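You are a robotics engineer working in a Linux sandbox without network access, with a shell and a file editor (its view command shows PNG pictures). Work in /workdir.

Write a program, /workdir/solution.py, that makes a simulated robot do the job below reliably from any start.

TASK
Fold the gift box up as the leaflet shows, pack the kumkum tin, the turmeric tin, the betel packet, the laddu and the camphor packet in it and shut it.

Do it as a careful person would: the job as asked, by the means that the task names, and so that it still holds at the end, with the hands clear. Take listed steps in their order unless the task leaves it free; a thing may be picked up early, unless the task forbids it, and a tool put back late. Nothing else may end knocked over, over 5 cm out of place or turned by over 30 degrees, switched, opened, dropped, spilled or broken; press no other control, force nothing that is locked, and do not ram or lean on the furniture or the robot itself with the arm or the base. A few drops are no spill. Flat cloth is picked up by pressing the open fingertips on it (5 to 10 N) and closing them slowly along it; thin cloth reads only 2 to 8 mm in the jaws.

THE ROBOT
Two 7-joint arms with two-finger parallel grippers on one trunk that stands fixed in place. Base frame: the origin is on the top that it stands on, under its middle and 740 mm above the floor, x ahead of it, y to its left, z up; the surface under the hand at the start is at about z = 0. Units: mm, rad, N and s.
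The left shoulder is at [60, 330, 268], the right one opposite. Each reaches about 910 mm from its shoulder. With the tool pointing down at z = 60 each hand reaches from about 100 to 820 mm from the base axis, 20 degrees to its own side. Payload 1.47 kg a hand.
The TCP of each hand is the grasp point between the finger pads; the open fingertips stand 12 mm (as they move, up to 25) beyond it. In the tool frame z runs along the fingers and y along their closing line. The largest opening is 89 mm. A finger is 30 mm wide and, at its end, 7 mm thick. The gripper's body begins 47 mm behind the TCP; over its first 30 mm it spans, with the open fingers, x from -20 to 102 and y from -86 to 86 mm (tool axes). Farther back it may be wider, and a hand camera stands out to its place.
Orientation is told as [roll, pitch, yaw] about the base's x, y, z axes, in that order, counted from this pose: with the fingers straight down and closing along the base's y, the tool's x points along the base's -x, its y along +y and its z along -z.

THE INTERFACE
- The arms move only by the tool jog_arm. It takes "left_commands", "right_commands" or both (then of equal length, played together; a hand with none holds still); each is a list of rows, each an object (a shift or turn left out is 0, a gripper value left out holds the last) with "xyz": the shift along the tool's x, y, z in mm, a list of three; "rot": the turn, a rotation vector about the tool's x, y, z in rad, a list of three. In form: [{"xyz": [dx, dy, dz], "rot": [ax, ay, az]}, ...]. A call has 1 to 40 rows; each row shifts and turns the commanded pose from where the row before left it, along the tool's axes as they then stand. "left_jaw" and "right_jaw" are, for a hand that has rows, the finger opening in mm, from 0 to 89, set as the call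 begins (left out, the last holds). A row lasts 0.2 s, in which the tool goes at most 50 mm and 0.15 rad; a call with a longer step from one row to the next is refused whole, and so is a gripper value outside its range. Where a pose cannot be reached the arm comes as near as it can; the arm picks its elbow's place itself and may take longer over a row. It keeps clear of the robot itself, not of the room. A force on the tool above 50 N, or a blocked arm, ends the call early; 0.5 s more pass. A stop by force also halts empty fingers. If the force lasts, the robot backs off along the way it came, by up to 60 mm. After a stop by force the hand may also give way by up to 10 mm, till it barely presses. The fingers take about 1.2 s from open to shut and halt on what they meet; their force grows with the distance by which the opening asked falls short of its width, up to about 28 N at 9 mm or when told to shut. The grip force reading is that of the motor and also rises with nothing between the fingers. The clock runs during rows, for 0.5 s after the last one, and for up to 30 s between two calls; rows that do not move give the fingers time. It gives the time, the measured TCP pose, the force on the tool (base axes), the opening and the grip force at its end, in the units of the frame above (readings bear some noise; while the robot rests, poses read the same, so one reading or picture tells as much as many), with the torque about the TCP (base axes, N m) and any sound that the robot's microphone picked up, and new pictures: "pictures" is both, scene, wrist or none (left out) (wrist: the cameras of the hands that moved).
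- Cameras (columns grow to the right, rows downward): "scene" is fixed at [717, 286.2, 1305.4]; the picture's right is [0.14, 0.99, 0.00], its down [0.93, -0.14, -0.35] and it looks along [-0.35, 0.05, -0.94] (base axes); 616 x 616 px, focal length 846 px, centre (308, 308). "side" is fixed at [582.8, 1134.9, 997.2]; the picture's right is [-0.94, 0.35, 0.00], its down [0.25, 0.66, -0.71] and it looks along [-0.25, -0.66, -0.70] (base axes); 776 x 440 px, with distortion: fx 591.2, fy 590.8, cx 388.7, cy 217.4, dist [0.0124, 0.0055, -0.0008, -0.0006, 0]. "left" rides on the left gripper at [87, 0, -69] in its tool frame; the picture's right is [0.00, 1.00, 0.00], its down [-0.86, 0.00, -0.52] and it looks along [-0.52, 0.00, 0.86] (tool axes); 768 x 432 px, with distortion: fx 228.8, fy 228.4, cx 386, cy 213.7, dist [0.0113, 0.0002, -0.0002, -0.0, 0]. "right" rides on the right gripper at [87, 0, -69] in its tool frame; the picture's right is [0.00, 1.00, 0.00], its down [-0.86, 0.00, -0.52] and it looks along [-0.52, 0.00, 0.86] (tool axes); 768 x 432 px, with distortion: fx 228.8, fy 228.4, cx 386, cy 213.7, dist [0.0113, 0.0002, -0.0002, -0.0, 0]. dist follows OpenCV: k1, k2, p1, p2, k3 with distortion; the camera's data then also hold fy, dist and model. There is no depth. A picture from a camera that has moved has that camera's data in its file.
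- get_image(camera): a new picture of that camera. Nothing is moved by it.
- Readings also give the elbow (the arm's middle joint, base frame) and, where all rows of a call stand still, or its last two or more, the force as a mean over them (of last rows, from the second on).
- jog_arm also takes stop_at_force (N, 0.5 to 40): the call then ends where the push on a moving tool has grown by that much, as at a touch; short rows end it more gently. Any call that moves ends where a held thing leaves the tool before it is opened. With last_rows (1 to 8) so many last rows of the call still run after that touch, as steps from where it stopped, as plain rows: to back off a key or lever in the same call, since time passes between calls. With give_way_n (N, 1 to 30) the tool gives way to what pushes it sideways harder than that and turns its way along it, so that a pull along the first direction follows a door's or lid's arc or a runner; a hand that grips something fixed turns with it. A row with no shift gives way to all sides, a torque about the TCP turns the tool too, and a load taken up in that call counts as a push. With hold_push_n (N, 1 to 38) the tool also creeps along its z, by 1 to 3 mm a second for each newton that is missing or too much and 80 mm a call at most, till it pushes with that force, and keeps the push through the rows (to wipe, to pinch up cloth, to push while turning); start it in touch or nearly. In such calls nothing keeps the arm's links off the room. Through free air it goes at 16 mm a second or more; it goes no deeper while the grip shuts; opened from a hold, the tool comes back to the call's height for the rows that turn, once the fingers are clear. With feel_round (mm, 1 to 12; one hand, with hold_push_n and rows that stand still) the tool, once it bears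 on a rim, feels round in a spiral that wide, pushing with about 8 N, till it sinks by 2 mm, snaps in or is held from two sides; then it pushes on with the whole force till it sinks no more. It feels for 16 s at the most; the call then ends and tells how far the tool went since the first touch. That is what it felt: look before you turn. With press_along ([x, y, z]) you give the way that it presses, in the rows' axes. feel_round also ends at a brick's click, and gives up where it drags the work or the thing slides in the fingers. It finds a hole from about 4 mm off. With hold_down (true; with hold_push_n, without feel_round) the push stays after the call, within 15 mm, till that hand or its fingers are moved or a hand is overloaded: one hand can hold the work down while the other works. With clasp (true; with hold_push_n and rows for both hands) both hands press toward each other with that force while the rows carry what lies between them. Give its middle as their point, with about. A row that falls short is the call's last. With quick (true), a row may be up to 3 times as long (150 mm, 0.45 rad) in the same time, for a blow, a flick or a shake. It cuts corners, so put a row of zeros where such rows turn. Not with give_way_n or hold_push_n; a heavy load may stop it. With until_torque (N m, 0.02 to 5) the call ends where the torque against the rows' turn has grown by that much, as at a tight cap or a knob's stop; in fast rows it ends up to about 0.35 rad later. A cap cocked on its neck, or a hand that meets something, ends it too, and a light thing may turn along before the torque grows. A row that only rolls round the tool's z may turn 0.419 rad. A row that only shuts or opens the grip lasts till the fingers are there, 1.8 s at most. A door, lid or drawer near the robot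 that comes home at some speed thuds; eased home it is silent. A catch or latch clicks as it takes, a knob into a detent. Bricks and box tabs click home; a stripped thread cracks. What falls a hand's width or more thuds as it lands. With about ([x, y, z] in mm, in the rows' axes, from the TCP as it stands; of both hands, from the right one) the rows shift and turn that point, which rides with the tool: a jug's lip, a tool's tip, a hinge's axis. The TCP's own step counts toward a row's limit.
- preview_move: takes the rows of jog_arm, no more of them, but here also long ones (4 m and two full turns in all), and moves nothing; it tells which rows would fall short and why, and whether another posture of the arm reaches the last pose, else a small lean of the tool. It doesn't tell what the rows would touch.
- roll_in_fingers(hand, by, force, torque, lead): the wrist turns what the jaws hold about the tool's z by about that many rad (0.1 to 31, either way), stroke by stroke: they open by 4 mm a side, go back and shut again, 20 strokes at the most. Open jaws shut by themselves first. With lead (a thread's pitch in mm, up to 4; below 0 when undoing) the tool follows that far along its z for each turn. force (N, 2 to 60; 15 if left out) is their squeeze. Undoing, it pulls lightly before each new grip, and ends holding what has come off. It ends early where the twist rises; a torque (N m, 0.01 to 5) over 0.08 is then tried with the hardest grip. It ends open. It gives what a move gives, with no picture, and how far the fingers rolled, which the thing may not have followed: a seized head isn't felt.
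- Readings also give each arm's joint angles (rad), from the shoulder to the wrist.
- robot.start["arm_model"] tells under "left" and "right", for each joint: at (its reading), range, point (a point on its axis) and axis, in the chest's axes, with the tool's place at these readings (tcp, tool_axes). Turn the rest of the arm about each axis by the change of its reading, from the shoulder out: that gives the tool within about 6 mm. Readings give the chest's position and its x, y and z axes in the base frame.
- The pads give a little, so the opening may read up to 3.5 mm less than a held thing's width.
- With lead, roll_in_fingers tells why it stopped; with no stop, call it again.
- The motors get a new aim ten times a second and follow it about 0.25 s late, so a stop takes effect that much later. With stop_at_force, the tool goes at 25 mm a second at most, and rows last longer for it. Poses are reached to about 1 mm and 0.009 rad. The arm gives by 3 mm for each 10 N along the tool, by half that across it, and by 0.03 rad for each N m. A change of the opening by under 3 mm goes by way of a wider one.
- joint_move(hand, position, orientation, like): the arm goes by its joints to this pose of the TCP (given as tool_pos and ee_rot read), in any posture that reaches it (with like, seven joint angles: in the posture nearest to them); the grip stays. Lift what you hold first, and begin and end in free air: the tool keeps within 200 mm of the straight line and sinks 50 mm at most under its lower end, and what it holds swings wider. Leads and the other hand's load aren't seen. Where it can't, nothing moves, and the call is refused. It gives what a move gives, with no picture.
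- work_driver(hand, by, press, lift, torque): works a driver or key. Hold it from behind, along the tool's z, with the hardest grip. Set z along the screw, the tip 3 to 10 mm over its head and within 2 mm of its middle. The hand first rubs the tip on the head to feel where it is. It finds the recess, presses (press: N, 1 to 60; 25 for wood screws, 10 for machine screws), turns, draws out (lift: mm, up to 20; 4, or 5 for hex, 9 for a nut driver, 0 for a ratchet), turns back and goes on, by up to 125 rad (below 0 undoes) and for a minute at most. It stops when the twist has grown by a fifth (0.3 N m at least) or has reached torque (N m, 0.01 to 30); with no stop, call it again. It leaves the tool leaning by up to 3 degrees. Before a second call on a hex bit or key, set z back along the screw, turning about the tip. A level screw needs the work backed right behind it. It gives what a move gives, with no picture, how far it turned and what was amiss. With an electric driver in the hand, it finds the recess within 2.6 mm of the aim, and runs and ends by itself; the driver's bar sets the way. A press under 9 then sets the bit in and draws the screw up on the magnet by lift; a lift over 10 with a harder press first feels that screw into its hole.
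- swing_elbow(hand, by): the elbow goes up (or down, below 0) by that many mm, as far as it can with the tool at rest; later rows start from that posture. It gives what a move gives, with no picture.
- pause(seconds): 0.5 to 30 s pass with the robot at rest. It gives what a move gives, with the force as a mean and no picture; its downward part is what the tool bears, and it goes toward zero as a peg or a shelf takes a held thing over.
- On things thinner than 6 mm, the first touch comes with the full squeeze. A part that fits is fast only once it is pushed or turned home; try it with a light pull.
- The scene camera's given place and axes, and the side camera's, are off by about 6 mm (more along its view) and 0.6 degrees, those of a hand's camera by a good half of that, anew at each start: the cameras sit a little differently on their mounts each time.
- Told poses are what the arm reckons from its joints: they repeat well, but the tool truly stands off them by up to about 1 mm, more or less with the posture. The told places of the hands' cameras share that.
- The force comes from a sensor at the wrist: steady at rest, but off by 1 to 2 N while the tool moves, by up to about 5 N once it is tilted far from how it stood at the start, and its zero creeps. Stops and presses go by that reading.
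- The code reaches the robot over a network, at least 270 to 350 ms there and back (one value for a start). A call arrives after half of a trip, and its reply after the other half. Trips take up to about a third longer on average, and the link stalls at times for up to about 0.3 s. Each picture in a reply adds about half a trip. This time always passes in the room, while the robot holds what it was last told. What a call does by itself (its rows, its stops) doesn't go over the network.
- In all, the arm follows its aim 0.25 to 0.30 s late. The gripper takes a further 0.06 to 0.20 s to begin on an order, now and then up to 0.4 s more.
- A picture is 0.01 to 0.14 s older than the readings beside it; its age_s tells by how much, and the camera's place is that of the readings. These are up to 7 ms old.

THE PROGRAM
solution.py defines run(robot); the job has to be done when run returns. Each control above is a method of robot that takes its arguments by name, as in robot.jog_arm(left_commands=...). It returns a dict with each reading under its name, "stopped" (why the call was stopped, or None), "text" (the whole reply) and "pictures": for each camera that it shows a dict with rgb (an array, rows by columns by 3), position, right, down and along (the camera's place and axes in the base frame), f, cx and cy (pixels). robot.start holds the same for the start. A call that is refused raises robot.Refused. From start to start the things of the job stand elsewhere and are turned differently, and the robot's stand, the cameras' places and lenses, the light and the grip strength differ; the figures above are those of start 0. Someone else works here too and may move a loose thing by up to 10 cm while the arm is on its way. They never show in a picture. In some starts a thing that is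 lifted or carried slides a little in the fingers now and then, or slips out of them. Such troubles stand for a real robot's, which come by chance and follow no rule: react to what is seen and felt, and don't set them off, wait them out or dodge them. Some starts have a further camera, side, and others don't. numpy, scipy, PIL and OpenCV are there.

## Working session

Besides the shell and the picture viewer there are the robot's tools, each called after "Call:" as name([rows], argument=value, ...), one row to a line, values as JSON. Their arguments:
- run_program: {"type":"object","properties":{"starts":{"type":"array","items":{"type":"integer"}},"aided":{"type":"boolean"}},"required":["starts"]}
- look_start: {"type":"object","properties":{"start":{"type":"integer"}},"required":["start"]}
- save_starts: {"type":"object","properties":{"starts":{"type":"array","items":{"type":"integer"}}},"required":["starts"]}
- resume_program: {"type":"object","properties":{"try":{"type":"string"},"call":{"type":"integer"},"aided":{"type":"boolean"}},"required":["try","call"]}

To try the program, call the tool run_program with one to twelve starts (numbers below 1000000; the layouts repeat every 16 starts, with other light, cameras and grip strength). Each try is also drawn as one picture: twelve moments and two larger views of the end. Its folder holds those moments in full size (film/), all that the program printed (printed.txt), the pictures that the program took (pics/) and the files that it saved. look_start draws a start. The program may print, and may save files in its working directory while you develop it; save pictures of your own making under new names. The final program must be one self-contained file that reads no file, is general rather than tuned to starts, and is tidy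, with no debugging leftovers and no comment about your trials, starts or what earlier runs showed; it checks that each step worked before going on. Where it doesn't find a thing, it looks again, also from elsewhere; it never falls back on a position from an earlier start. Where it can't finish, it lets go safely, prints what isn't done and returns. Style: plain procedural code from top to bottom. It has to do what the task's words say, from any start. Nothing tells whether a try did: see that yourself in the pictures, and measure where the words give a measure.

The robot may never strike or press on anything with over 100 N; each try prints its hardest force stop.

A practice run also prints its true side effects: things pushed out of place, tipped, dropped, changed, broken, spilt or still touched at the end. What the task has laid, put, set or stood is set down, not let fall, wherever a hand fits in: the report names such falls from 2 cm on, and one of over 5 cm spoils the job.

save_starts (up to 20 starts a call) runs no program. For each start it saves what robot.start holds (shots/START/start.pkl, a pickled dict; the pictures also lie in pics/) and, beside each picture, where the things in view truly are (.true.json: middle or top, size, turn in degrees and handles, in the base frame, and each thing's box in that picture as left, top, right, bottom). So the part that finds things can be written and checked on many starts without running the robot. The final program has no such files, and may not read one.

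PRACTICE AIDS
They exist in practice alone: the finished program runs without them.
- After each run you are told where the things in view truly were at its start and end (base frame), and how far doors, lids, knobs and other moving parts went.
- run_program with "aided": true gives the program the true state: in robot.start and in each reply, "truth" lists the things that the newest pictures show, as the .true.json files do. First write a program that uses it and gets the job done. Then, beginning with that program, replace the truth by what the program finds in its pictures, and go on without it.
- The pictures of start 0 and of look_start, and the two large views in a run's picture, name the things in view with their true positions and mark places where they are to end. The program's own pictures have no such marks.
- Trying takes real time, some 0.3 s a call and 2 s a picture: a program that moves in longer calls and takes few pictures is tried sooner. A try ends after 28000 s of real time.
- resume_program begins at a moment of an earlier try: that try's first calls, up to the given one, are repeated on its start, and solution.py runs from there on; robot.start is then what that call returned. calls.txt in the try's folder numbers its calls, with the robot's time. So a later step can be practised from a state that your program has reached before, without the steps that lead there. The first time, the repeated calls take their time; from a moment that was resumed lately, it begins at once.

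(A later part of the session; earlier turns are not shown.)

```bash
cd /workdir; cat src/c_arm.py src/d_move.py
```

```text
# ---------------------------------------------------------------- the arms and the room

BASE = {"left": np.array([60.0, 330.0, 0.0]), "right": np.array([60.0, -330.0, 0.0])}
SIGN = {"left": 1, "right": -1}
SHOULDER_Z, UPPER_ARM, FOREARM, WRIST_OFFSET, HAND_LENGTH = 268.0, 297.7, 351.2, 76.0, 247.0
UPPER_ARM_BEND, FOREARM_BEND = 10.16, 12.75

# Balls that cover a hand (tool frame) and then its arm, from the wrist to the shoulder.
HAND_BALLS = np.array([(0, 0, 8), (0, 42, -55), (0, -42, -55), (82, 0, -72), (0, 0, -110), (0, 0, -180), (0, 0, -247)])
RADII = np.array([16, 32, 32, 25, 46, 46, 50, 48, 48, 58, 56, 66])
ELBOW_HOUSING = 45 * (np.arange(len(RADII)) == 9)  # it stands out to one side of its ball


def fingertip(opening):
    """How far the fingertips stand beyond the TCP; they swing out as the jaws shut."""
    return np.sqrt(55 ** 2 - (opening / 2 - 8.9) ** 2) - 29.8


def aim(tip, facing, opening=0, lean=0, toward=(0, 0), flank=0):
    """The TCP's pose with the middle of the fingertips at tip and the camera on the facing side.

    The hand leans toward a side. With flank, the point that far to that side of the middle is at tip instead.
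    """
    toward, facing = unit(np.array([*toward, 0.0])), np.array([*facing, 0.0])
    along = unit(-cos(lean) * Z - sin(lean) * toward)
    facing = unit(facing - along * (facing @ along))
    pose = shift(tip - fingertip(opening) * along - flank * (cos(lean) * toward - sin(lean) * Z))
    pose[:3, :3] = np.stack([facing, np.cross(along, facing), along], 1)
    return pose


def posture(hand, poses):
    """The elbow-up joint angles for TCP poses, the wrist's distance from the shoulder, and the arm's balls."""
    facing, along = poses[..., :3, 0], poses[..., :3, 2]
    shoulder = BASE[hand] + SHOULDER_Z * Z
    knuckle = poses[..., :3, 3] - HAND_LENGTH * along - shoulder
    offset = roll_axis = unit(knuckle * (1, 1, 0))
    for _ in range(5):
        offset = unit(offset + unit(roll_axis - dot(roll_axis, along)[..., None] * along))
        wrist = knuckle - WRIST_OFFSET * offset
        outward, span = unit(wrist * (1, 1, 0)), np.linalg.norm(wrist, axis=-1)
        rise = np.arcsin(wrist[..., 2] / span)
        upper = np.degrees(rise + np.arccos(np.clip((UPPER_ARM ** 2 + span ** 2 - FOREARM ** 2) / (2 * UPPER_ARM * span), -1, 1)))
        fore = np.degrees(rise - np.arccos(np.clip((FOREARM ** 2 + span ** 2 - UPPER_ARM ** 2) / (2 * FOREARM * span), -1, 1)))
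        roll_axis = outward * cos(fore - FOREARM_BEND)[..., None] + Z * sin(fore - FOREARM_BEND)[..., None]

    def angle(a, b, axis):
        return np.degrees(np.arctan2(dot(np.cross(a, b), axis), dot(a, b)))

    lift = 90 - upper - UPPER_ARM_BEND
    joints = np.stack([
        -SIGN[hand] * heading(outward), lift, 0 * lift, 90 - fore + FOREARM_BEND - lift,
        SIGN[hand] * angle(np.cross(Z, outward), np.cross(offset, along), -roll_axis),
        np.degrees(np.arctan2(dot(roll_axis, offset), dot(roll_axis, along))),
        SIGN[hand] * angle(offset, facing, -along)], -1)
    elbow = UPPER_ARM * (outward * cos(upper)[..., None] + Z * sin(upper)[..., None])
    arm = shoulder + np.stack([wrist, wrist - 170 * roll_axis, elbow, elbow / 2, 0 * elbow], -2)
    return joints, span, np.concatenate([carried(poses, HAND_BALLS), arm], -2)


def note_board(spot):
    job.board, job.board_rim = placed(spot), carried(placed(spot), rim(BOARD, 25)[0])


def map_room(leaflet, bearing, board, box):
    """Notes the obstacles, where the table surely is, and where walls may be.

    The table spans all that stands on it. Walls may run behind the leaflet and along the table's ends,
    but only some way beyond the robot and the things of the job.
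    """
    note_board(board)
    sheet = rim(rectangle(-LEAFLET_WIDTH / 2, LEAFLET_WIDTH / 2, -LEAFLET_DEPTH / 2, LEAFLET_DEPTH / 2), 25)[0]
    job.leaflet, job.leaflet_rim = placed(leaflet), carried(placed(leaflet), sheet)
    blank = carried(placed(box), rim(rectangle(-90, 90, -140, 240), 25)[0])
    bearings = bearing + np.array([0, 90, 180, 270])
    job.room_axes = np.stack([cos(bearings), sin(bearings), 0 * bearings])
    extents = [(np.array(points) @ job.room_axes).max(0) for points in (job.leaflet_rim, job.board_rim, blank, list(BASE.values()))]
    job.table = np.max(np.array(extents) + [[0], [0], [0], [30]], 0)
    job.walls = np.max(np.array(extents) + [[40] * 4, [200] * 4, [200] * 4, [230, 185, 230, 2000]], 0)


def on_table(points):
    """How far inside the table the outermost of the points lies."""
    return (job.table - points @ job.room_axes).min((-1, -2))


def margins(hand, joints, span, balls):
    """The arm's room in each posture, in mm: to the limits of its joints, to the robot, to the leaflet and to the walls."""
    limits = [640 - span, span - 145, 3 * (172 - np.abs(joints[..., 6])), 3 * (160 - np.abs(joints[..., 4])),
              3 * (joints[..., 5] + 10), 3 * (165 - joints[..., 5]), 3 * (150 - np.abs(joints[..., 0]))]
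    own = np.linalg.norm(balls[..., :6, :2] - BASE[hand][:2], axis=-1) - RADII[:6] - 86
    other = np.linalg.norm(balls[..., :2] - BASE[OTHER[hand]][:2], axis=-1) - 75
    shoulder = np.linalg.norm(balls - BASE[OTHER[hand]] - SHOULDER_Z * Z, axis=-1) - 112
    pole = np.linalg.norm(balls[..., :2], axis=-1) - 62
    u, v, z = np.moveaxis((balls - job.leaflet[:3, 3]) @ job.leaflet[:3, :3], -1, 0)
    ahead = -(v + LEAFLET_DEPTH / 2) * cos(LEAFLET_TILT) + z * sin(LEAFLET_TILT)
    sheet = np.max([np.abs(u) - LEAFLET_WIDTH / 2, ahead, z - LEAFLET_HEIGHT], 0)
    walls = (job.walls - balls @ job.room_axes).min(-1)
    robot = np.minimum(own.min(-1), (np.min([other, shoulder, pole], 0) - RADII).min(-1))
    return np.array([np.min(limits, 0), robot, (sheet - RADII).min(-1), (walls - RADII - ELBOW_HOUSING).min(-1)])


def leeway(hand, poses):
    return margins(hand, *posture(hand, poses)).min(0)


def gap_between(balls, other_balls, skip=0):
    """The least gap between two arms; the first skip balls of the one are not held against those of the other."""
    gaps = np.linalg.norm(balls[..., :, None, :] - other_balls[..., None, :, :], axis=-1) - RADII[:, None] - RADII
    gaps[..., :skip, :skip] = np.inf
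    return gaps.min((-1, -2))


# ---------------------------------------------------------------- moving the hands

UPRIGHT = np.diag([-1.0, 1.0, -1.0])
STILL = {"xyz": [0, 0, 0]}
PARKING_HEIGHT = 330


def note(reply):
    job.readings.update(reply)
    job.clicks += sum(line.count("click") for line in reply["text"].splitlines() if "heard" in line)


def reading(hand, what):
    return np.array(job.readings[f"{hand}_{what}"], float)


def measured(hand):
    pose = shift(reading(hand, "tool_pos"))
    pose[:3, :3] = Rotation.from_euler("xyz", reading(hand, "ee_rot")).as_matrix() @ UPRIGHT
    return pose


def difference(start, end):
    """The shift and the rotation vector (rad) from one pose to another, in the first one's axes."""
    step = np.linalg.inv(start) @ end
    return step[:3, 3], Rotation.from_matrix(step[:3, :3]).as_rotvec()


def subdivided(start, poses, pace):
    """The poses with so many between them that no row is longer than pace."""
    path = [start]
    for end in poses:
        start = path[-1]
        offset, rotation = difference(start, end)
        count = int(max(np.linalg.norm(offset) / pace, np.linalg.norm(rotation) / 0.148)) + 1
        path += [start @ shift(offset * k / count) @ turn(rotation, np.degrees(np.linalg.norm(rotation)) * k / count)
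                 for k in range(1, count + 1)]
    return path[1:]


def nearest(path, pose):
    return np.argmin([np.abs((other - pose)[:3] * (100, 100, 100, 1)).sum() for other in path])


def jog(hand, poses, jaw=None, pace=45, rest=0, holding=False, **options):
    """Moves a hand through poses and lets it rest for some rows. With holding, a slip is a failure."""
    path = subdivided(job.aims[hand], poses, pace)
    path += (path[-1:] or [job.aims[hand]]) * rest
    if jaw is not None:
        options[f"{hand}_jaw"] = float(np.clip(jaw, 0, 89))
    reply = None
    while path:
        part, path = path[:40], path[40:]
        steps = [difference(a, b) for a, b in zip([job.aims[hand]] + part, part)]
        options[f"{hand}_commands"] = [{"xyz": offset.tolist(), "rot": rotation.tolist()} for offset, rotation in steps]
        reply = job.robot.jog_arm(**options)
        note(reply)
        here, stop, force = measured(hand), reply["stopped"], np.linalg.norm(reading(hand, "contact_force"))
        lag, twist = map(np.linalg.norm, difference(here, part[-1]))
        short = "out of reach" in reply["text"] and (lag > 7 + 0.8 * force or twist > 0.2)
        drifted = force < 2 and (lag > 2.5 or twist > 0.03)
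        job.aims[hand] = here if stop or short or drifted else part[-1]
        if not stop and not short:
            continue
        if stop and "as much as was asked" in stop:
            break
        if holding or not stop or "held thing left" not in stop:
            raise Stuck(f"the {hand} hand stopped short: {stop or 'out of reach'}")
        path = subdivided(here, part[nearest(part, here) + 1:] + path, pace)
    return reply


def work(hand, poses, **options):
    """Jogs through poses that are given in the box frame."""
    return jog(hand, [placed(job.spot) @ pose for pose in poses], **options)


def in_box(hand):
    """The hand's measured pose in the box frame."""
    return np.linalg.inv(placed(job.spot)) @ measured(hand)


def aim_in_box(hand):
    return np.linalg.inv(placed(job.spot)) @ job.aims[hand]


def touch_down(hand, depth, force=3):
    """Lowers the hand slowly till it touches something, and tells whether it did."""
    return bool(jog(hand, [shift(-depth * Z) @ job.aims[hand]], pace=1.2, stop_at_force=force)["stopped"])


def raised(pose, height):
    """The pose lifted, if need be, till the whole hand is above this height."""
    lowest = (carried(pose, HAND_BALLS)[:, 2] - RADII[:len(HAND_BALLS)]).min()
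    return shift(Z * max(height - lowest, 0)) @ pose


def rise(hand, jaw=None, height=None):
    """Takes the hand straight up, by default well above the box."""
    jog(hand, [raised(job.aims[hand], height or travel_height())], jaw=jaw)


def travel_height():
    return 60 + max(50, *(panel[:, 2].max() for panel in panel_corners(job.folds)))


def polar(hand, pose):
    """A pose as the arm takes it: the wrist's radius, bearing and height, the hand's tilt, and its roll."""
    along = pose[:3, 2]
    tilt = unit(np.cross(-Z, along)) * np.degrees(np.arccos(min(-along[2], 1)))
    wrist = pose[:3, 3] - HAND_LENGTH * along - BASE[hand]
    roll = heading(turn(tilt, -np.linalg.norm(tilt))[:3, :3] @ pose[:3, 0]) - heading(wrist)
    return np.array([np.hypot(*wrist[:2]), heading(wrist), wrist[2], *tilt[:2], wrap(roll)])


def unpolar(hand, values):
    radius, bearing, height, *tilt, roll = values
    pose = turn((*tilt, 0), np.hypot(*tilt)) @ turn(Z, bearing + roll) @ turn(X, 180)
    return shift(BASE[hand] + (radius * cos(bearing), radius * sin(bearing), height)) @ pose @ shift(HAND_LENGTH * Z)


def sweep(hand, start, end, count=12):
    """The poses that the hand goes through when the arm swings from one pose to another."""
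    return np.array([unpolar(hand, values) for values in np.linspace(polar(hand, start), polar(hand, end), count + 1)[1:]])


def swing(hand, pose):
    """Takes the hand to a pose by the arm's joints, elbow up; where that is refused, by rows."""
    start = job.aims[hand]
    for end in sweep(hand, start, pose, int(abs(polar(hand, pose)[1] - polar(hand, start)[1]) / 75) + 1):
        try:
            reply = job.robot.joint_move(
                hand=hand, position=end[:3, 3].tolist(), like=np.radians(posture(hand, end)[0]).tolist(),
                orientation=Rotation.from_matrix(end[:3, :3] @ UPRIGHT).as_euler("xyz").tolist())
        except job.robot.Refused:
            jog(hand, sweep(hand, job.aims[hand], end))
            continue
        note(reply)
        job.aims[hand] = measured(hand) if reply["stopped"] else end
        if reply["stopped"]:
            raise Stuck(f"the {hand} arm stopped on its way: {reply['stopped']}")


def passage(hand, end, lowest, heed_other=True):
    """The poses to swing by on the way to a pose, going higher or nearer where needed, and all poses passed."""
    start = raised(job.aims[hand], lowest)
    other = posture(OTHER[hand], job.aims[OTHER[hand]])[2]
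    best = (-np.inf,)
    for height, radius in ((0, 0), (0, 330), (220, 0), (220, 330), (330, 0), (330, 330), (400, 300)):
        stops = [start, raised(start, height), raised(end, height), end]
        if radius:
            middle = (polar(hand, stops[1]) + polar(hand, stops[2])) / 2
            stops.insert(2, unpolar(hand, (radius, *middle[1:])))
        stops = [b for a, b in zip(stops, stops[1:]) if not np.allclose(a, b, atol=0.01)]
        path = np.concatenate([[start], *(sweep(hand, a, b) for a, b in zip([start] + stops, stops))])
        joints, span, balls = posture(hand, path)
        room = np.vstack([margins(hand, joints, span, balls), gap_between(balls, other) * heed_other]).T
        run = np.linalg.norm(np.diff(balls, axis=0, prepend=balls[:1]), axis=-1).max(1, keepdims=True).cumsum(0)
        wanted = np.minimum(np.minimum(room[0] + run / 6, room[-1] + (run[-1] - run) / 6), (8, 12, 55, 15, 20 * heed_other))
        lack = np.minimum((room - wanted).min(0) + 3, 0).sum()
        best = max(best, (lack, stops, path), key=lambda option: option[0])
        if lack == 0:
            break
    return best[1:]


def travel(hand, pose, jaw=None):
    """Takes the hand up and over to the place above a pose."""
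    if jaw is not None or job.aims[hand][2, 3] < raised(job.aims[hand], travel_height())[2, 3] - 1:
        rise(hand, jaw)
    for stop in passage(hand, raised(pose, travel_height()), travel_height())[0]:
        swing(hand, stop)


def make_room(hand, poses):
    """Parks the other hand, if it is low or near where this one is about to go."""
    idle = OTHER[hand]
    path = passage(hand, raised(poses[0], travel_height()), travel_height(), heed_other=False)[1]
    busy = posture(hand, np.concatenate([path[::2], poses]))[2]
    now = polar(idle, job.aims[idle])
    places = [(radius, bearing * SIGN[idle], PARKING_HEIGHT + HAND_LENGTH, 0, 0, np.clip(now[5], -130, 130))
              for radius in (250, 330) for bearing in range(-30, 121, 15)]
    places = np.array([job.aims[idle]] + [unpolar(idle, place) for place in places])
    gaps = gap_between(posture(idle, places)[2][:, None], busy).min(1)
    if gaps[0] > 70 and places[0, 2, 3] > PARKING_HEIGHT - 40:
        return
    effort = np.linalg.norm(places[:, :3, 3] - places[0, :3, 3], axis=1)
    merit = 3 * np.minimum(gaps, 160) + 10 * np.minimum(leeway(idle, places), 35) - 0.3 * effort
    travel(idle, places[1 + merit[1:].argmax()])
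```

```bash
cd /workdir; cat src/e_plan.py src/f_look.py src/z_run.py
```

```text
# ---------------------------------------------------------------- where the box can be worked on

BOTH = (1, -1)
CELL = np.array([15, 15, 7.5])
ENOUGH, ROOMY, TOO_TIGHT = 10, 35, -25  # leeways
SETBACK = 12  # the leeway that a way loses each time it fails
REGRIP, CARRY_HEIGHT = 500, 260  # a new grip is worth 500 mm of sliding
POSTS, POST_RADII = np.array([*BASE.values(), (0, 0, 0)]), np.array([65, 65, 55])
FLOOR_RESTS = rectangle(-70, 70, -55, 70)


def way(hand, poses, other_poses=None, rests=(), lifts=None, dislike=0, **choices):
    """One way to do a step.

    It has the hand's key poses in the box frame, the other hand's at the same moments, points that need table
    under them, and the area (x0, x1, y0, y1) in which card is lifted.
    """
    keys = {hand: np.array(poses)}
    if other_poses is not None:
        keys[OTHER[hand]] = np.array(other_poses)
    name = (hand, keys[hand][0].tobytes(), len(poses))
    return SimpleNamespace(hand=hand, keys=keys, rests=[(x, y, 0) for x, y in [*FLOOR_RESTS, *rests]], lifts=lifts,
                           name=name, dislike=dislike + SETBACK * job.setbacks.count(name), **choices)


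def way_leeway(choice, spots):
    """The least room that a way has, with the box at each of the spots."""
    boxes = placed(spots)
    least = on_table(carried(boxes, choice.rests)) + 30
    if choice.lifts:
        posts = carried(np.linalg.inv(boxes), POSTS)[..., :2]
        gaps = np.linalg.norm(posts - np.clip(posts, choice.lifts[::2], choice.lifts[1::2]), axis=-1) - POST_RADII
        least = np.minimum(least, 2 * gaps.min(1) + ENOUGH)
    rolls = {hand: np.zeros(len(spots)) for hand in choice.keys}
    paths = {hand: np.array([raised(keys[0], travel_height()), *keys]) for hand, keys in choice.keys.items()}
    for k in range(len(paths[choice.hand])):
        live = np.flatnonzero(least > -60)
        rooms, arms = [least[live]], []
        for hand, keys in paths.items():
            joints, span, balls = posture(hand, boxes[live] @ keys[k])
            rooms += [*margins(hand, joints, span, balls), above_board(balls) + ENOUGH]
            if k and keys[k, :3, 0] @ keys[k - 1, :3, 0] > 0.25:  # the wrist cannot roll through the end of its range
                rooms.append(np.where(np.abs(joints[:, 6] - rolls[hand][live]) > 180, -60, np.inf))
            rolls[hand][live] = joints[:, 6]
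            arms.append(balls)
        if len(arms) == 2:
            rooms.append(gap_between(*arms, skip=len(HAND_BALLS)))
        least[live] = np.min(rooms, 0)
    return least - choice.dislike


def above_board(balls):
    """The gap between an arm and the board with what stands on it."""
    return ((np.abs(carried(np.linalg.inv(job.board), balls)) - (72, 112, 35)).max(-1) - RADII).min(-1)


def best_way(ways):
    """The way that suits the box's spot best, the one nearer to where the hands are if there is room, and its leeway."""
    rooms = np.array([way_leeway(choice, job.spot[None])[0] for choice in ways])
    effort = [np.abs(polar(choice.hand, placed(job.spot) @ choice.keys[choice.hand][0])
                     - polar(choice.hand, job.aims[choice.hand])) @ (1, 5, 1, 1, 1, 1) / 100 + choice.dislike for choice in ways]
    best = np.argmax(np.minimum(rooms, ROOMY) - effort)
    return ways[best], rooms[best]


def box_gaps(spots):
    """At each spot: the box's gap to what would stop it, to the board, and from its flat parts to the robot's posts."""
    poses = placed(spots)

    def gaps(panels, points):
        mask = np.zeros((500, 500), np.uint8)
        for panel in panels:
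            cv2.fillPoly(mask, [np.int32(panel[:, :2] / 2 + 250.5)], 1)
        shape = 2 * (cv2.distanceTransform(1 - mask, cv2.DIST_L2, 5) - cv2.distanceTransform(mask, cv2.DIST_L2, 5))
        return sample(shape, (points[:, :2] - poses[:, None, :2, 3]) @ poses[:, :2, :2] / 2 + 250, 300.0)

    panels = panel_corners(job.folds)
    standing = panels[:1] + [panel for panel in panels if panel[:, 2].max() > 15]
    firm = np.minimum(gaps(panels, job.leaflet_rim).min(1), (gaps(standing, POSTS) - POST_RADII).min(1))
    return firm, gaps(panels, job.board_rim).min(1), (gaps(panels, POSTS) - POST_RADII).min(1)


def open_cells(lift, turning):
    """A grid of spots about the box's own: the spots it can pass, their places in the grid, and the box's gaps there."""
    first, last = np.int32(((40, -850) - job.spot[:2]) / CELL[:2]), np.int32(((820, 850) - job.spot[:2]) / CELL[:2])
    cells = lattice(*[range(min(a, 0), max(b, 0) + 1) for a, b in zip(first, last)], np.arange(360 / CELL[2] if turning else 1))
    spots = job.spot + cells * CELL
    support = on_table(carried(placed(spots), [(x, y, 0) for x, y in FLOOR_RESTS]))
    cells, spots = [values[support >= min(-10, *support[~cells.any(1)] - 1)] for values in (cells, spots)]
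    firm, board, posts = box_gaps(spots)
    firm = np.minimum(firm, posts) if lift else firm
    here = ~cells.any(1)
    off_board = board >= min(6, *board[here] - 2)
    keep = (firm >= min(6, *firm[here] - 2)) & (off_board | (lift > 0))
    return spots[keep], np.int32(cells[keep]), off_board[keep], np.minimum(firm, board)[keep], posts[keep]


def plan_move(ways, later, grips, lift):
    """Plans moves to a spot that suits one of the ways and, if it can, the later steps too.

    Gives the first move's grip, the spots that it passes, and the leeway at the end of all moves.
    The graph has a layer of spots for the box at rest and one for each grip.
    """
    spots, cells, off_board, gap, posts = open_cells(lift, grips[0].turns)
    count, start = len(spots), np.flatnonzero(~cells.any(1))[0]
    cells = cells - cells.min(0) + (1, 1, 0)
    grid = np.full((*(cells.max(0)[:2] + 2), round(360 / CELL[2])), -1)
    grid[tuple(cells.T)] = np.arange(count)
    toll = 1 + np.clip(25 - gap, 0, 25) / 4 + np.clip(10 - posts, 0, 30) / 10
    steps = [(1, 0, 0), (0, 1, 0), (1, 1, 0), (1, -1, 0), (0, 0, 1), (1, 0, 1), (-1, 0, 1), (0, 1, 1), (0, -1, 1)]
    edges = []
    for layer, grip in enumerate(grips, 1):
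        pose = grip.keys[grip.hand][-1]
        room = np.min([leeway(grip.hand, shift(Z * z) @ placed(spots) @ pose) for z in {0, lift}], 0)
        usable, cost = np.append(room > 5, False), toll + np.clip(25 - room, 0, 25) / 8
        ends = np.flatnonzero(usable[:-1] & off_board)
        edges.append((ends, layer * count + ends, np.full(len(ends), REGRIP / 2 + 20 * grip.dislike)))
        for step in steps if grip.turns else steps[:4]:
            beside = grid[tuple(((cells + step) % grid.shape).T)]
            pairs = np.flatnonzero(usable[:-1] & usable[beside])
            edges.append((layer * count + pairs, layer * count + beside[pairs], CELL[0] * np.linalg.norm(step) * cost[pairs]))
    tails, heads, lengths = map(np.concatenate, zip(*edges))
    graph = coo_matrix((lengths, (tails, heads)), ((len(grips) + 1) * count,) * 2).tocsr()
    effort, before = dijkstra(graph, directed=False, indices=start, return_predecessors=True)

    goals = np.argsort(effort[:count])[:np.isfinite(effort[:count]).sum()]
    goals = np.concatenate([goals[:2000], goals[2000::len(goals) // 5000 + 1]])
    room = np.max([way_leeway(choice, spots[goals]) for choice in ways], 0)
    score = effort[goals] + np.maximum(np.array([ENOUGH, ENOUGH + 10, ROOMY]) - room[:, None], 0) @ (120, 60, 15) + 150 * (toll[goals] - 1)
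    shortlist = np.argsort(score)[:3000]
    for step in later:
        later_room = np.max([way_leeway(choice, spots[goals[shortlist]]) for choice in step], 0)
        score[shortlist] += 25 * np.clip(ENOUGH + 15 - later_room, 0, 85)
    best = shortlist[score[shortlist].argmin()]
    nodes = [goals[best]]
    while nodes[-1] != start:
        nodes.append(before[nodes[-1]])
    if len(nodes) == 1:
        return None, None, room[best]
    layers, route = np.divmod(nodes[-2::-1], count)
    route = spots[route[:np.argmin(layers)]]
    route[:, 2] = np.unwrap(route[:, 2], period=360)
    route[1:-1] = (route[:-2] + route[1:-1] + route[2:]) / 3
    return grips[layers[0] - 1], route, room[best]


# ---------------------------------------------------------------- keeping track of things

CERTAIN, SURE, UNSURE = 0.85, 0.72, 0.55  # how far the edges seen agree with the box as fitted


def locate(pictures, doubt):
    """The best fit of the box: where it was, else near there, else anywhere. Hinges in doubt may stand at any listed angle."""
    doubt = {name: angles for name, angles in doubt.items() if name not in job.settled}
    weights = [evidence(picture) for picture in pictures]

    def cover(spot, folds):
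        return sum((outlines(picture, spot, folds) * weight).sum() for picture, weight in zip(pictures, weights))

    def fitted(spot, folds):
        folds = dict(folds)
        for name, angles in doubt.items():
            folds[name] = max(angles, key=lambda angle: cover(spot, {**folds, name: angle}) - 4 * abs(angle - job.folds[name]))
        return fit_box(pictures, spot, folds)

    def best():
        return max(fits, key=lambda fit: fit.hits * fit.share, default=None)

    guesses = [job.folds] + [{**job.folds, **{name: angles[int(part * len(angles))] for name, angles in doubt.items()}}
                             for part in (0.75, 0.24, 0.5) if doubt]
    fits = [] if job.spot is None else [fitted(job.spot, job.folds)]
    for folds in guesses:
        if fits and best().share < CERTAIN:
            fits.append(fitted(search_box(pictures, folds, job.spot), folds))
    if fits and doubt:
        fits.append(fitted(best().spot, best().folds))
    for folds in guesses:
        if not (fits and best().share >= SURE) and (spot := search_box(pictures, folds)) is not None:
            corners = np.concatenate(panel_corners(folds))
            ends = Y * (corners[:, 1].min() + corners[:, 1].max())
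            fits += [fitted(spot, folds), fitted(np.append(carried(placed(spot), [ends])[0, :2], spot[2] + 180), folds)]
    return best()


def note_box(fit):
    if fit.share < UNSURE:
        raise Stuck("the box cannot be made out")
    job.spot, job.folds = fit.spot, {**fit.folds, **job.settled}


def look(*hands, doubt={}):
    """Looks at the box from above and from these hands, and notes its spot and its folds."""
    note_box(locate([take(name) for name in ("scene", *hands)], doubt))


def overlook(hand, point):
    """Takes a hand to a high place from which it sees a point, and tells whether there is one."""
    offset = point - BASE[hand]
    views = np.array([unpolar(hand, (np.clip(np.linalg.norm(offset) - short, 250, 600), heading(offset), 260 + HAND_LENGTH, 0, 0, roll))
                      for short in (0, 80, 160, 240) for roll in (0, 60, -60, 120, -120)])
    view = views[np.minimum(leeway(hand, views), ROOMY).argmax()]
    if leeway(hand, view) < ENOUGH:
        return False
    make_room(hand, [view])
    travel(hand, view)
    return True


def take_stock(doubt):
    """Looks at the box with all cameras, and from other places too as long as it is not clear."""
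    fits = []
    for hand in (None, *HANDS):
        if hand is None or overlook(hand, placed(job.spot)[:3, 3]):
            fits.append(locate([take(name) for name in CAMERAS], doubt))
            if fits[-1].share >= SURE:
                break
    note_box(max(fits, key=lambda fit: fit.share))


def box_in_place(hand):
    """Looks at the box from a hand, and tells whether it is still where it was."""
    before = job.spot
    look(hand)
    return np.linalg.norm(job.spot[:2] - before[:2]) < 15 and abs(wrap(job.spot[2] - before[2])) < 5


def settle(folds):
    """Notes hinges as finished; from now on they are taken to stand at these angles."""
    job.settled.update(folds)
    job.folds.update(folds)


def try_camera(hand):
    """Learns how a hand's camera sits on its mount, by looking at the box with the hand rolled both ways."""
    home, pictures = job.aims[hand], [take(hand)]
    values = polar(hand, home)
    for side in BOTH:
        for roll in (90, 70, 50, 30):
            pose = turn(Z, side * roll, home[:3, 3]) @ home
            if abs(values[5] + side * roll) < 165 and leeway(hand, sweep(hand, home, pose)).min() > ENOUGH:
                swing(hand, pose)
                pictures.append(take(hand))
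                break
    swing(hand, home)
    fit = locate([*pictures, take("scene")], {})
    note_box(fit)
    if fit.share >= SURE:
        job.mounts, job.mount_weight = fit.mounts, fit.mount_weight
        job.untried_cameras.remove(hand)


def survey():
    """Finds the leaflet, the board and the blank, looking about with both hands till all three are clear."""
    pictures = [prepared(name, job.robot.start["pictures"][name]) for name in CAMERAS]
    for roll in (0, 110, -110, None):
        (leaflet, leaflet_score), (board, board_score), fit = find_leaflet(pictures), find_board(pictures), locate(pictures, {})
        if roll is None or (leaflet_score > 1.2 and board_score > 1.2 and fit and fit.share > SURE):
            break
        for hand in HANDS:
            rise(hand, height=PARKING_HEIGHT)
            swing(hand, unpolar(hand, (250, -35 * SIGN[hand], PARKING_HEIGHT + HAND_LENGTH, 0, 0, roll * SIGN[hand])))
            pictures.append(take(hand))
        pictures.append(take("scene"))
    if leaflet is None or board is None or fit is None:
        raise Stuck("the leaflet, the board or the box cannot be found")
    job.spot = fit.spot
    map_room(leaflet, find_room_bearing(pictures[0], leaflet), board, job.spot)


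# ---------------------------------------------------------------- the job

MOST_SETBACKS = 12


def next_step():
    """By what has been seen: the step that is due, its ways, the ways of the steps to come, and the hinges it turns."""
    folds = job.folds
    flat = [s for s in BOTH if folds["side", s] < HALF_UP]
    low = [s for s in BOTH if s not in flat and ("side", s) not in job.settled]
    ears = [name for name in HINGES if name[0] == "ear" and name not in job.settled]
    wings = [s for s in BOTH if ("wing", s) not in job.settled]
    if low:
        return crease_side, crease_ways(low), [lift_ways([s]) for s in flat] + [front_ways()], SIDE_DOUBT
    if flat:
        return lift_side, lift_ways(flat), [crease_ways([s]) for s in flat] + [front_ways()] * (len(flat) == 1), SIDE_DOUBT
    if ears:
        return fold_ear, ear_ways(ears), [ear_ways([ear]) for ear in ears] + [front_ways()], dict.fromkeys(ears, (0, 30, 83))
    if folds["front"] < 16:
        return tip_forward, tip_forward_ways(), [front_ways()], {"front": range(0, 41, 4)}
    if "front" not in job.settled:
        return fold_front, front_ways(), [], FRONT_DOUBT
    if folds["back"] < 9:
        return tip_back, tip_back_ways(), [wing_ways([s]) for s in wings], {"back": range(0, 31, 3)}
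    if wings:
        return fold_wing, wing_ways(wings), [wing_ways([s]) for s in wings] + [flap_ways()], LID_DOUBT | {("wing", s): (0, 45, 97) for s in wings}
    if folds["flap"] < 35:
        return fold_flap, flap_ways(), [shut_ways()], FLAP_DOUBT
    if waiting := [gift for gift in GIFTS if gift not in job.packed]:
        if waiting[0] not in job.gifts:
            seek(waiting[0])
        ways = [pack_ways(gift) for gift in waiting if gift in job.gifts]
        return pack_gift, ways[0], ways[1:] + [shut_ways()], {}
    return shut_lid, shut_ways(), [], SHUT_DOUBT


def free_hands():
    """Opens what the hands hold and lifts them: straight up, or else away from each other, or else into an easy posture."""
    for hand in sorted(HANDS, key=lambda hand: -measured(hand)[2, 3]):
        pose, width = measured(hand), reading(hand, "grip_width")
        radius, bearing, *_, roll = polar(hand, pose)
        away = shift(100 * unit((pose - measured(OTHER[hand]))[:3, 3] * (1, 1, 0))) @ pose
        easy = unpolar(hand, (np.clip(radius, 280, 550), bearing, HAND_LENGTH, 0, 0, np.clip(roll, -150, 150)))
        job.aims[hand] = pose
        for end in (pose, away, easy):
            with suppress(Stuck):
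                jog(hand, [], jaw=width + 25 if width > 0.5 else 0, rest=2)
                jog(hand, [raised(end, travel_height())])
                break


def do_steps():
    """Does one step after another. After a failure it frees the hands, looks how things stand and goes on from there."""
    doubt, upset = {}, False
    while "lid" not in job.settled:
        try:
            if upset:
                take_stock(doubt)
            job.way, upset = None, False
            action, ways, later, doubt = next_step()
            action(prepare(ways, later))
        except Stuck as trouble:
            free_hands()
            job.setbacks.append(job.way and job.way.name)
            if len(job.setbacks) > MOST_SETBACKS:
                raise
            print(f"Trying again, as {trouble}.")
            upset = True


def run(robot):
    job.robot, job.readings = robot, dict(robot.start)
    job.aims = {hand: measured(hand) for hand in HANDS}
    job.mounts, job.mount_weight, job.untried_cameras = np.zeros(len(MOUNT_SPREAD)), np.diag(MOUNT_SPREAD ** -2.0), set(HANDS)
    job.spot, job.folds, job.settled = None, dict.fromkeys(HINGES, 0.0), {}
    job.gifts, job.packed, job.way, job.setbacks, job.clicks = {}, [], None, [], 0
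    try:
        survey()
        do_steps()
    except Stuck as trouble:
        undone = ["fold the box"] * int(job.folds["flap"] < 35) + [f"pack the {gift}" for gift in GIFTS if gift not in job.packed]
        print(f"Gave up, as {trouble}. Not done: {', '.join(undone + ['shut the lid'])}.")
```

```bash
cd /workdir; cat src/g_fold.py src/j_shut.py
```

```text
# ---------------------------------------------------------------- taking hold of the box and moving it

def on_side(s, y, facing, out, z, opening=CARD, lean=0, flank=0):
    """A pose at side s, so far out from its hinge, the hand leaning over the floor."""
    return aim((s * (SIDE_X + out), y, z), (0, facing), opening, lean, (-s, 0), flank)


def on_front(x, facing, out=-3.5, z=20, opening=10, lean=0, flank=0):
    """A pose at the front wall, so far out from its hinge, the hand leaning over the floor."""
    return aim((x, -WALL_Y - out, z), (facing, 0), opening, lean, (0, 1), flank)


def pinch(hand, poses, what, least=0.5, most=7, pace=5, rest=3):
    """Shuts the jaws while going through poses, and checks that they hold what they should."""
    work(hand, poses, jaw=0, pace=pace, rest=rest)
    if not least < reading(hand, "grip_width") < most:
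        jog(hand, [], rest=3)
    if not least < reading(hand, "grip_width") < most:
        raise Stuck(f"the {hand} hand missed {what}")


def let_go(hand, opening=40):
    jog(hand, [], jaw=opening, rest=2)
    rise(hand)


def pinch_side(hand, s, y, facing, z=18):
    """Takes a side deep between the fingers, which stands it upright."""
    reach = WALL_H * cos(job.folds["side", s])
    opening, low = max(reach + 30, 42), np.interp(reach, (10, 45), (z, 9))
    work(hand, [raised(on_side(s, y, facing, reach / 2 + 2, 0), 75)], jaw=opening)
    work(hand, [on_side(s, y, facing, reach / 2 + 2, low, opening)], pace=30)
    pinch(hand, [on_side(s, y, facing, 0, low + 1), on_side(s, y, facing, 0, z)], "a side")
    job.folds["side", s] = max(job.folds["side", s], 50)


def pinch_front(hand, x, facing, out=-3.5, opening=40, z=20):
    """Takes the finished front wall between the fingers, which also draws the box under them."""
    work(hand, [raised(on_front(x, facing, out), 75)], jaw=opening)
    work(hand, [on_front(x, facing, out, z)], pace=30)
    pinch(hand, [on_front(x, facing, z=z)], "the front wall", 6, 13, pace=3)


def press_down(hand, pose, force, above=75):
    """Sets the fingertips down at a pose and leaves them pressing with about that force."""
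    work(hand, [raised(pose, above), shift(5 * Z) @ pose])
    if not touch_down(hand, 13):
        raise Stuck(f"the {hand} hand found nothing to press on")
    for _ in range(6):
        lack = force - reading(hand, "contact_force")[2]
        if lack < 3:
            return
        jog(hand, [shift(-Z * min(6, lack / 2.2)) @ job.aims[hand]], pace=3, rest=1)
    raise Stuck(f"the {hand} hand could not press firmly")


def box_grips():
    """The ways to take hold of the box as it now is; the flat blank can only be drawn along under the fingertips."""
    grips = []
    for hand in HANDS:
        for facing in BOTH:
            grips += [way(hand, [on_side(s, 0, facing, 0, 18)], at="side", s=s, facing=facing, turns=True)
                      for s in BOTH if job.folds["side", s] >= HALF_UP]
            if "front" in job.settled:
                grips.append(way(hand, [on_front(0, facing)], at="front", facing=facing, turns=True))
    return grips or [way(hand, [aim((x, y, CARD), facing)], dislike=np.hypot(x, y) / 20, at="floor", turns=False)
                     for hand in HANDS for x, y in ((0, 0), (60, 35), (-60, 35), (0, 130)) for facing in ((1, 0), (-1, 0), (0, 1), (0, -1))]


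def move_box(grip, route, lift):
    """Takes the box by a grip and slides it along the route, or carries it at a height."""
    hand, z, manner = grip.hand, 29 if job.packed else 18, dict(pace=25, holding=True)
    if grip.at == "side":
        pinch_side(hand, grip.s, 0, grip.facing, z)
    elif grip.at == "front":
        pinch_front(hand, 0, grip.facing, z=z)
    else:
        jog(hand, [], jaw=0, rest=1)
        press_down(hand, grip.keys[hand][0], 12)
        manner = dict(pace=4, hold_push_n=12)
    hold = aim_in_box(hand)
    path = [job.aims[hand], *(shift(lift * Z) @ placed(spot) @ hold for spot in (job.spot, *route[1:])), placed(route[-1]) @ hold]
    try:
        jog(hand, path, **manner)
    except Stuck:
        if lift:
            jog(hand, path[nearest(path, job.aims[hand])::-1], pace=25)
        raise
    job.spot = route[-1]
    let_go(hand, 0 if grip.at == "floor" else 36)
    look(hand)


def approach(choice, onward=()):
    """Brings a way's hand above the box for a close look, and tells whether the box is where it was."""
    keys, job.way = placed(job.spot) @ choice.keys[choice.hand], choice
    make_room(choice.hand, np.array([*keys, *onward]))
    travel(choice.hand, keys[0])
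    if choice.hand in job.untried_cameras:
        try_camera(choice.hand)
    return box_in_place(choice.hand)


def prepare(ways, later=()):
    """Moves the box till one of the ways has room, and gives that way with its hand above the box."""
    for _ in range(10):
        choice, room = best_way(ways)
        grip = None
        if room < ENOUGH:
            grips, lift = box_grips(), 0
            grip, route, reached = plan_move(ways, later, grips, lift)
            if reached < 0 and "front" not in job.settled and grips[0].at == "side":
                carry = plan_move(ways, later, grips, CARRY_HEIGHT)
                if carry[2] > reached + 10:
                    (grip, route, reached), lift = carry, CARRY_HEIGHT
        if grip:
            if approach(grip, shift(lift * Z) @ placed(route) @ grip.keys[grip.hand][0]):
                move_box(grip, route, lift)
        elif room < TOO_TIGHT:
            break
        elif approach(choice):
            return choice
    raise Stuck("there is no room to work on the box")


# ---------------------------------------------------------------- the sides and their ears

HALF_UP, STANDING = 42, 76  # angles of a side
SIDE_DOUBT = {("side", s): range(0, 97, 6) for s in BOTH}


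def lift_ways(sides):
    return [way(hand, [on_side(s, y, facing, 12, 0, 89), on_side(s, y, facing, 60, 0), on_side(s, y, facing, 6, 15, 75, 23),
                       on_side(s, y, facing, 22, 38, 12, 40), on_side(s, y, facing, 0, 110)],
                rests=[(s * 150, y)], lifts=(*sorted((s * 100, s * 153)), -118, 118), dislike=abs(y) / 5, s=s, y=y, facing=facing)
            for hand in HANDS for s in sides for facing in BOTH for y in (0, 25, -25)]


def prise_side(choice):
    """One finger pins the floor while the other catches the side's edge and prises it up a little."""
    hand = choice.hand

    def heel(out, z, opening, lean):
        return on_side(choice.s, choice.y, choice.facing, out - 33.5, z, opening, lean, opening / 2)

    jog(hand, [], jaw=89, rest=1)
    press_down(hand, heel(0, CARD, 89, -2.2), 15, above=25)
    level = aim_in_box(hand)[2, 3] - heel(0, 0, 89, -2.2)[2, 3]
    work(hand, [heel(2, level, 84, -2.2)], jaw=73, rest=2)
    work(hand, [heel(5, level - 1 - lean / 10, 79 - lean / 5, lean) for lean in np.linspace(-1, 10, 15)])
    work(hand, [heel(5 + 4 * part, level - 2 - 1.3 * part, 77 - 6 * part, 10 + 12 * part) for part in np.linspace(0, 1, 15)], jaw=69, rest=5)
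    work(hand, [heel(2, 10, 89, 16), heel(0, 35, 89, 0)], jaw=89, rest=1)
    job.folds["side", choice.s] = max(job.folds["side", choice.s] + 3, 6)
    look(hand)


def gather_side(choice):
    """Shuts the fingers over a side that is off the table, so that it rises between them; tells whether it did."""
    def over_side(out, z, opening):
        return on_side(choice.s, choice.y, choice.facing, out, z, opening)

    hand, opening = choice.hand, WALL_H + 12
    jog(hand, [], jaw=opening, rest=1)
    press_down(hand, over_side(25, CARD, opening), 11, above=40)
    level = aim_in_box(hand)[2, 3] - over_side(25, 0, opening)[2, 3]
    work(hand, [over_side(28, level + 2, 52)], jaw=0, rest=2)
    work(hand, [over_side(38, 15, 12)], pace=5)
    return 1 < reading(hand, "grip_width") < 30


def lift_side(choice):
    """Works a side off the table and bends it half up."""
    hand, s = choice.hand, choice.s
    before = job.folds["side", s]
    for _ in range(3):
        for _ in range(3):
            if job.folds["side", s] < 17:
                prise_side(choice)
        if gather_side(choice):
            break
        let_go(hand, 89)
        look(hand)
        job.folds["side", s] = min(job.folds["side", s], 10)
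    else:
        raise Stuck("a side would not come off the table")
    gap = reading(hand, "grip_width")
    tips, slope = carried(in_box(hand), [Z * fingertip(gap)])[0], 0.3
    for _ in range(20):
        slope = np.arcsin(np.clip((tips[2] + gap * np.tan(slope) - CARD) / WALL_H, 0, 0.8))
    hinge, hold = (tips[0] + s * (gap / 2 - WALL_H * np.cos(slope)) * (gap > 7), 0, CARD / 2), aim_in_box(hand)
    work(hand, [turn(-s * Y, angle, hinge) @ hold for angle in range(8, 41, 8)], rest=5)
    jog(hand, [], jaw=70, rest=2)
    clear = on_side(s, choice.y, choice.facing, 25, 60, 70)
    work(hand, [clear, raised(clear, travel_height())])
    job.folds["side", s] = 48
    look(hand, doubt=SIDE_DOUBT)
    if job.folds["side", s] < min(before + 15, HALF_UP):
        raise Stuck("a side sank back")


def crease_path(s, facing, z, leans):
    """A hand that holds a side at height z as it leans the side inward."""
    return [turn(-s * Y, lean, (s * SIDE_X, 0, CARD / 2)) @ on_side(s, 0, facing, 0, z) for lean in leans]


def flatten_path(s, facing, angles):
    """A leaning, slightly open hand as its outer fingertip presses a side down to these angles."""
    return [on_side(s, 0, facing, 39 * cos(angle) + 1.5 * sin(angle), 1.5 + 39 * sin(angle) - 1.5 * cos(angle), 11, 44, -5.5)
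            for angle in angles]


def crease_ways(sides):
    return [way(hand, [on_side(s, 0, facing, 20, 10), *crease_path(s, facing, 38, (0, 44)), *flatten_path(s, facing, [162])], s=s, facing=facing)
            for hand in HANDS for s in sides for facing in BOTH]


def crease_side(choice):
    """Bends a side far past upright, so that it springs back to square."""
    hand, s, facing, leans = choice.hand, choice.s, choice.facing, np.linspace(0, 44, 7)
    pinch_side(hand, s, 0, facing)
    work(hand, crease_path(s, facing, 18, leans[:-1]), rest=3, holding=True)
    work(hand, crease_path(s, facing, 18, leans[-3::-1]))
    work(hand, [on_side(s, 0, facing, 4, 18)], jaw=40, rest=2)
    work(hand, [on_side(s, 0, facing, 4, 38, 40)])
    pinch(hand, crease_path(s, facing, 38, [0]), "a side", pace=2)
    work(hand, crease_path(s, facing, 38, leans), holding=True)
    work(hand, flatten_path(s, facing, [134]), jaw=11, rest=2)
    work(hand, flatten_path(s, facing, np.linspace(134, 162, 6)), rest=15)
    work(hand, [*flatten_path(s, facing, (148, 134)), *crease_path(s, facing, 38, leans[::-1])])
    let_go(hand, 30)
    job.folds["side", s] = 88
    look(hand, doubt=SIDE_DOUBT)
    if job.folds["side", s] < STANDING:
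        raise Stuck("a side does not stand up")
    settle({("side", s): 88})


def ear_path(s, t, facing, angles):
    hinge = (s * SIDE_X, t * 61, 0)
    return [turn(Z, s * t * angle, hinge) @ on_side(s, t * 97, facing, 0, 27) for angle in angles]


def ear_ways(ears):
    return [way(hand, ear_path(s, t, facing, (0, 30, 60, 90, 125, 155)), s=s, t=t, facing=facing)
            for hand in HANDS for _, s, t in ears for facing in BOTH]


def fold_ear(choice):
    """Rolls an ear in and well past square, bearing down a little so that the box does not spin with it."""
    hand, s, t = choice.hand, choice.s, choice.t
    hinge, start = (s * SIDE_X, t * 61, 0), ear_path(s, t, choice.facing, [0])[0]
    beside = shift(X * s * 12) @ start
    work(hand, [raised(beside, 75)], jaw=70)
    work(hand, [beside], pace=30)
    pinch(hand, [start], "an ear", pace=3)
    work(hand, [turn(t * X, 2, hinge) @ pose for pose in ear_path(s, t, choice.facing, np.linspace(0, 155, 20))], rest=15, holding=True)
    work(hand, ear_path(s, t, choice.facing, np.linspace(148, 90, 8)))
    let_go(hand, 30)
    box = placed(job.spot) @ turn(Z, s * t * 7, hinge)
    job.spot, job.folds["ear", s, t] = np.array([*box[:2, 3], heading(box[:3, 0])]), 83
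    look(hand, doubt={("ear", s, t): (0, 30, 83)})
    if job.folds["ear", s, t] < 60:
        raise Stuck("an ear did not stay in")
    settle({("ear", s, t): 85})


# ---------------------------------------------------------------- shutting the lid

SHUT_DOUBT = {"back": range(30, 91, 5), "lid": range(0, 91, 5)}


def from_behind(y, z, lean=20):
    """A closed hand whose front edge is at (y, z), leaning back."""
    return aim((0, y, z), (0, 1), 0, lean, (0, 1), -15)


def from_ahead(y, z, lean=0):
    """A closed hand whose back edge is at (y, z), leaning forward."""
    return aim((0, y, z), (0, -1), 0, lean, (0, -1), -15)


def behind_lid(angle, gap=0):
    return from_behind(WALL_Y + LID_REACH * cos(angle) + 2 + gap - 22 * sin(20), 1.5 + LID_REACH * sin(angle) - 22 * cos(20))


def over_lid(angle, reach=52):
    """On the lid, so far from its hinge, when it is open by this angle."""
    return from_behind(WALL_Y - reach * cos(angle) + 1.5 * sin(angle), 52.5 + reach * sin(angle) + 1.5 * cos(angle), min(20, angle - 8))


def shut_ways():
    backstop = from_ahead(-66, 40, 22)
    return [way(hand, [behind_lid(42, 20), behind_lid(70), over_lid(82), over_lid(27), over_lid(15), over_lid(-4)],
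                [backstop] * 4 + [from_ahead(-50, 58), from_ahead(-90, 140)], lifts=(-100, 100, 0, FLAP_Y)) for hand in HANDS]


def shut_lid(choice):
    """One hand brings the lid over and down; the other keeps the tray from sliding, then tucks the flap in."""
    hand, helper = choice.hand, OTHER[choice.hand]
    hinge = carried(panel_poses(job.folds)["lid"], [(0, FLAP_Y, CARD / 2)])[0]
    start = np.clip(np.degrees(np.arctan2(hinge[2], hinge[1] - WALL_Y)) - 2, 25, 65)
    travel(hand, placed(job.spot) @ behind_lid(start, 20), jaw=0)
    work(hand, [behind_lid(start, 20)])
    travel(helper, placed(job.spot) @ from_ahead(-74, 40, 22), jaw=0)
    work(helper, [from_ahead(-74, 40, 22), from_ahead(-66, 40, 22)], pace=30)
    work(hand, [behind_lid(angle) for angle in np.linspace(start, 70, 6)])
    work(hand, [from_behind(WALL_Y + reach * cos(angle) + 1.5, 1.5 + reach * sin(angle)) for angle, reach in np.linspace((72, 146), (92, 110), 6)])
    work(hand, [over_lid(angle, reach) for angle, reach in np.linspace((82, 57), (62, 54), 4)])
    work(hand, [over_lid(angle) for angle in np.linspace(58, 27, 10)])
    work(helper, [from_ahead(-88, 48, 15), from_ahead(-92, 80)])
    work(helper, [from_ahead(-39 - 42 * cos(angle) - 1.5 * sin(angle), 98 - 42 * sin(angle)) for angle in (29, 36, 43, 50, 58, 66, 72, 77)], pace=4)
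    work(hand, [over_lid(angle) for angle in (25, 21, 18, 15)], rest=1)
    work(helper, [from_ahead(-75, 62), from_ahead(-90, 140)])
    work(hand, [over_lid(angle) for angle in (10, 5, 0, -4)], pace=3, stop_at_force=12)
    job.folds.update(back=90, lid=90, flap=90)
    rise(hand)
    make_room(helper, [placed(job.spot) @ from_ahead(-15, 80)])
    work(helper, [from_ahead(-15, 80)])
    work(helper, [from_ahead(-15, WALL_H + 1)], pace=4, rest=10, stop_at_force=12)
    rise(helper, height=180)
    look(helper, doubt={"lid": range(30, 91, 5)})
    if job.folds["back"] + job.folds["lid"] < 165:
        raise Stuck("the lid did not stay shut")
    settle({"back": 90, "lid": 90, "flap": 90})
```

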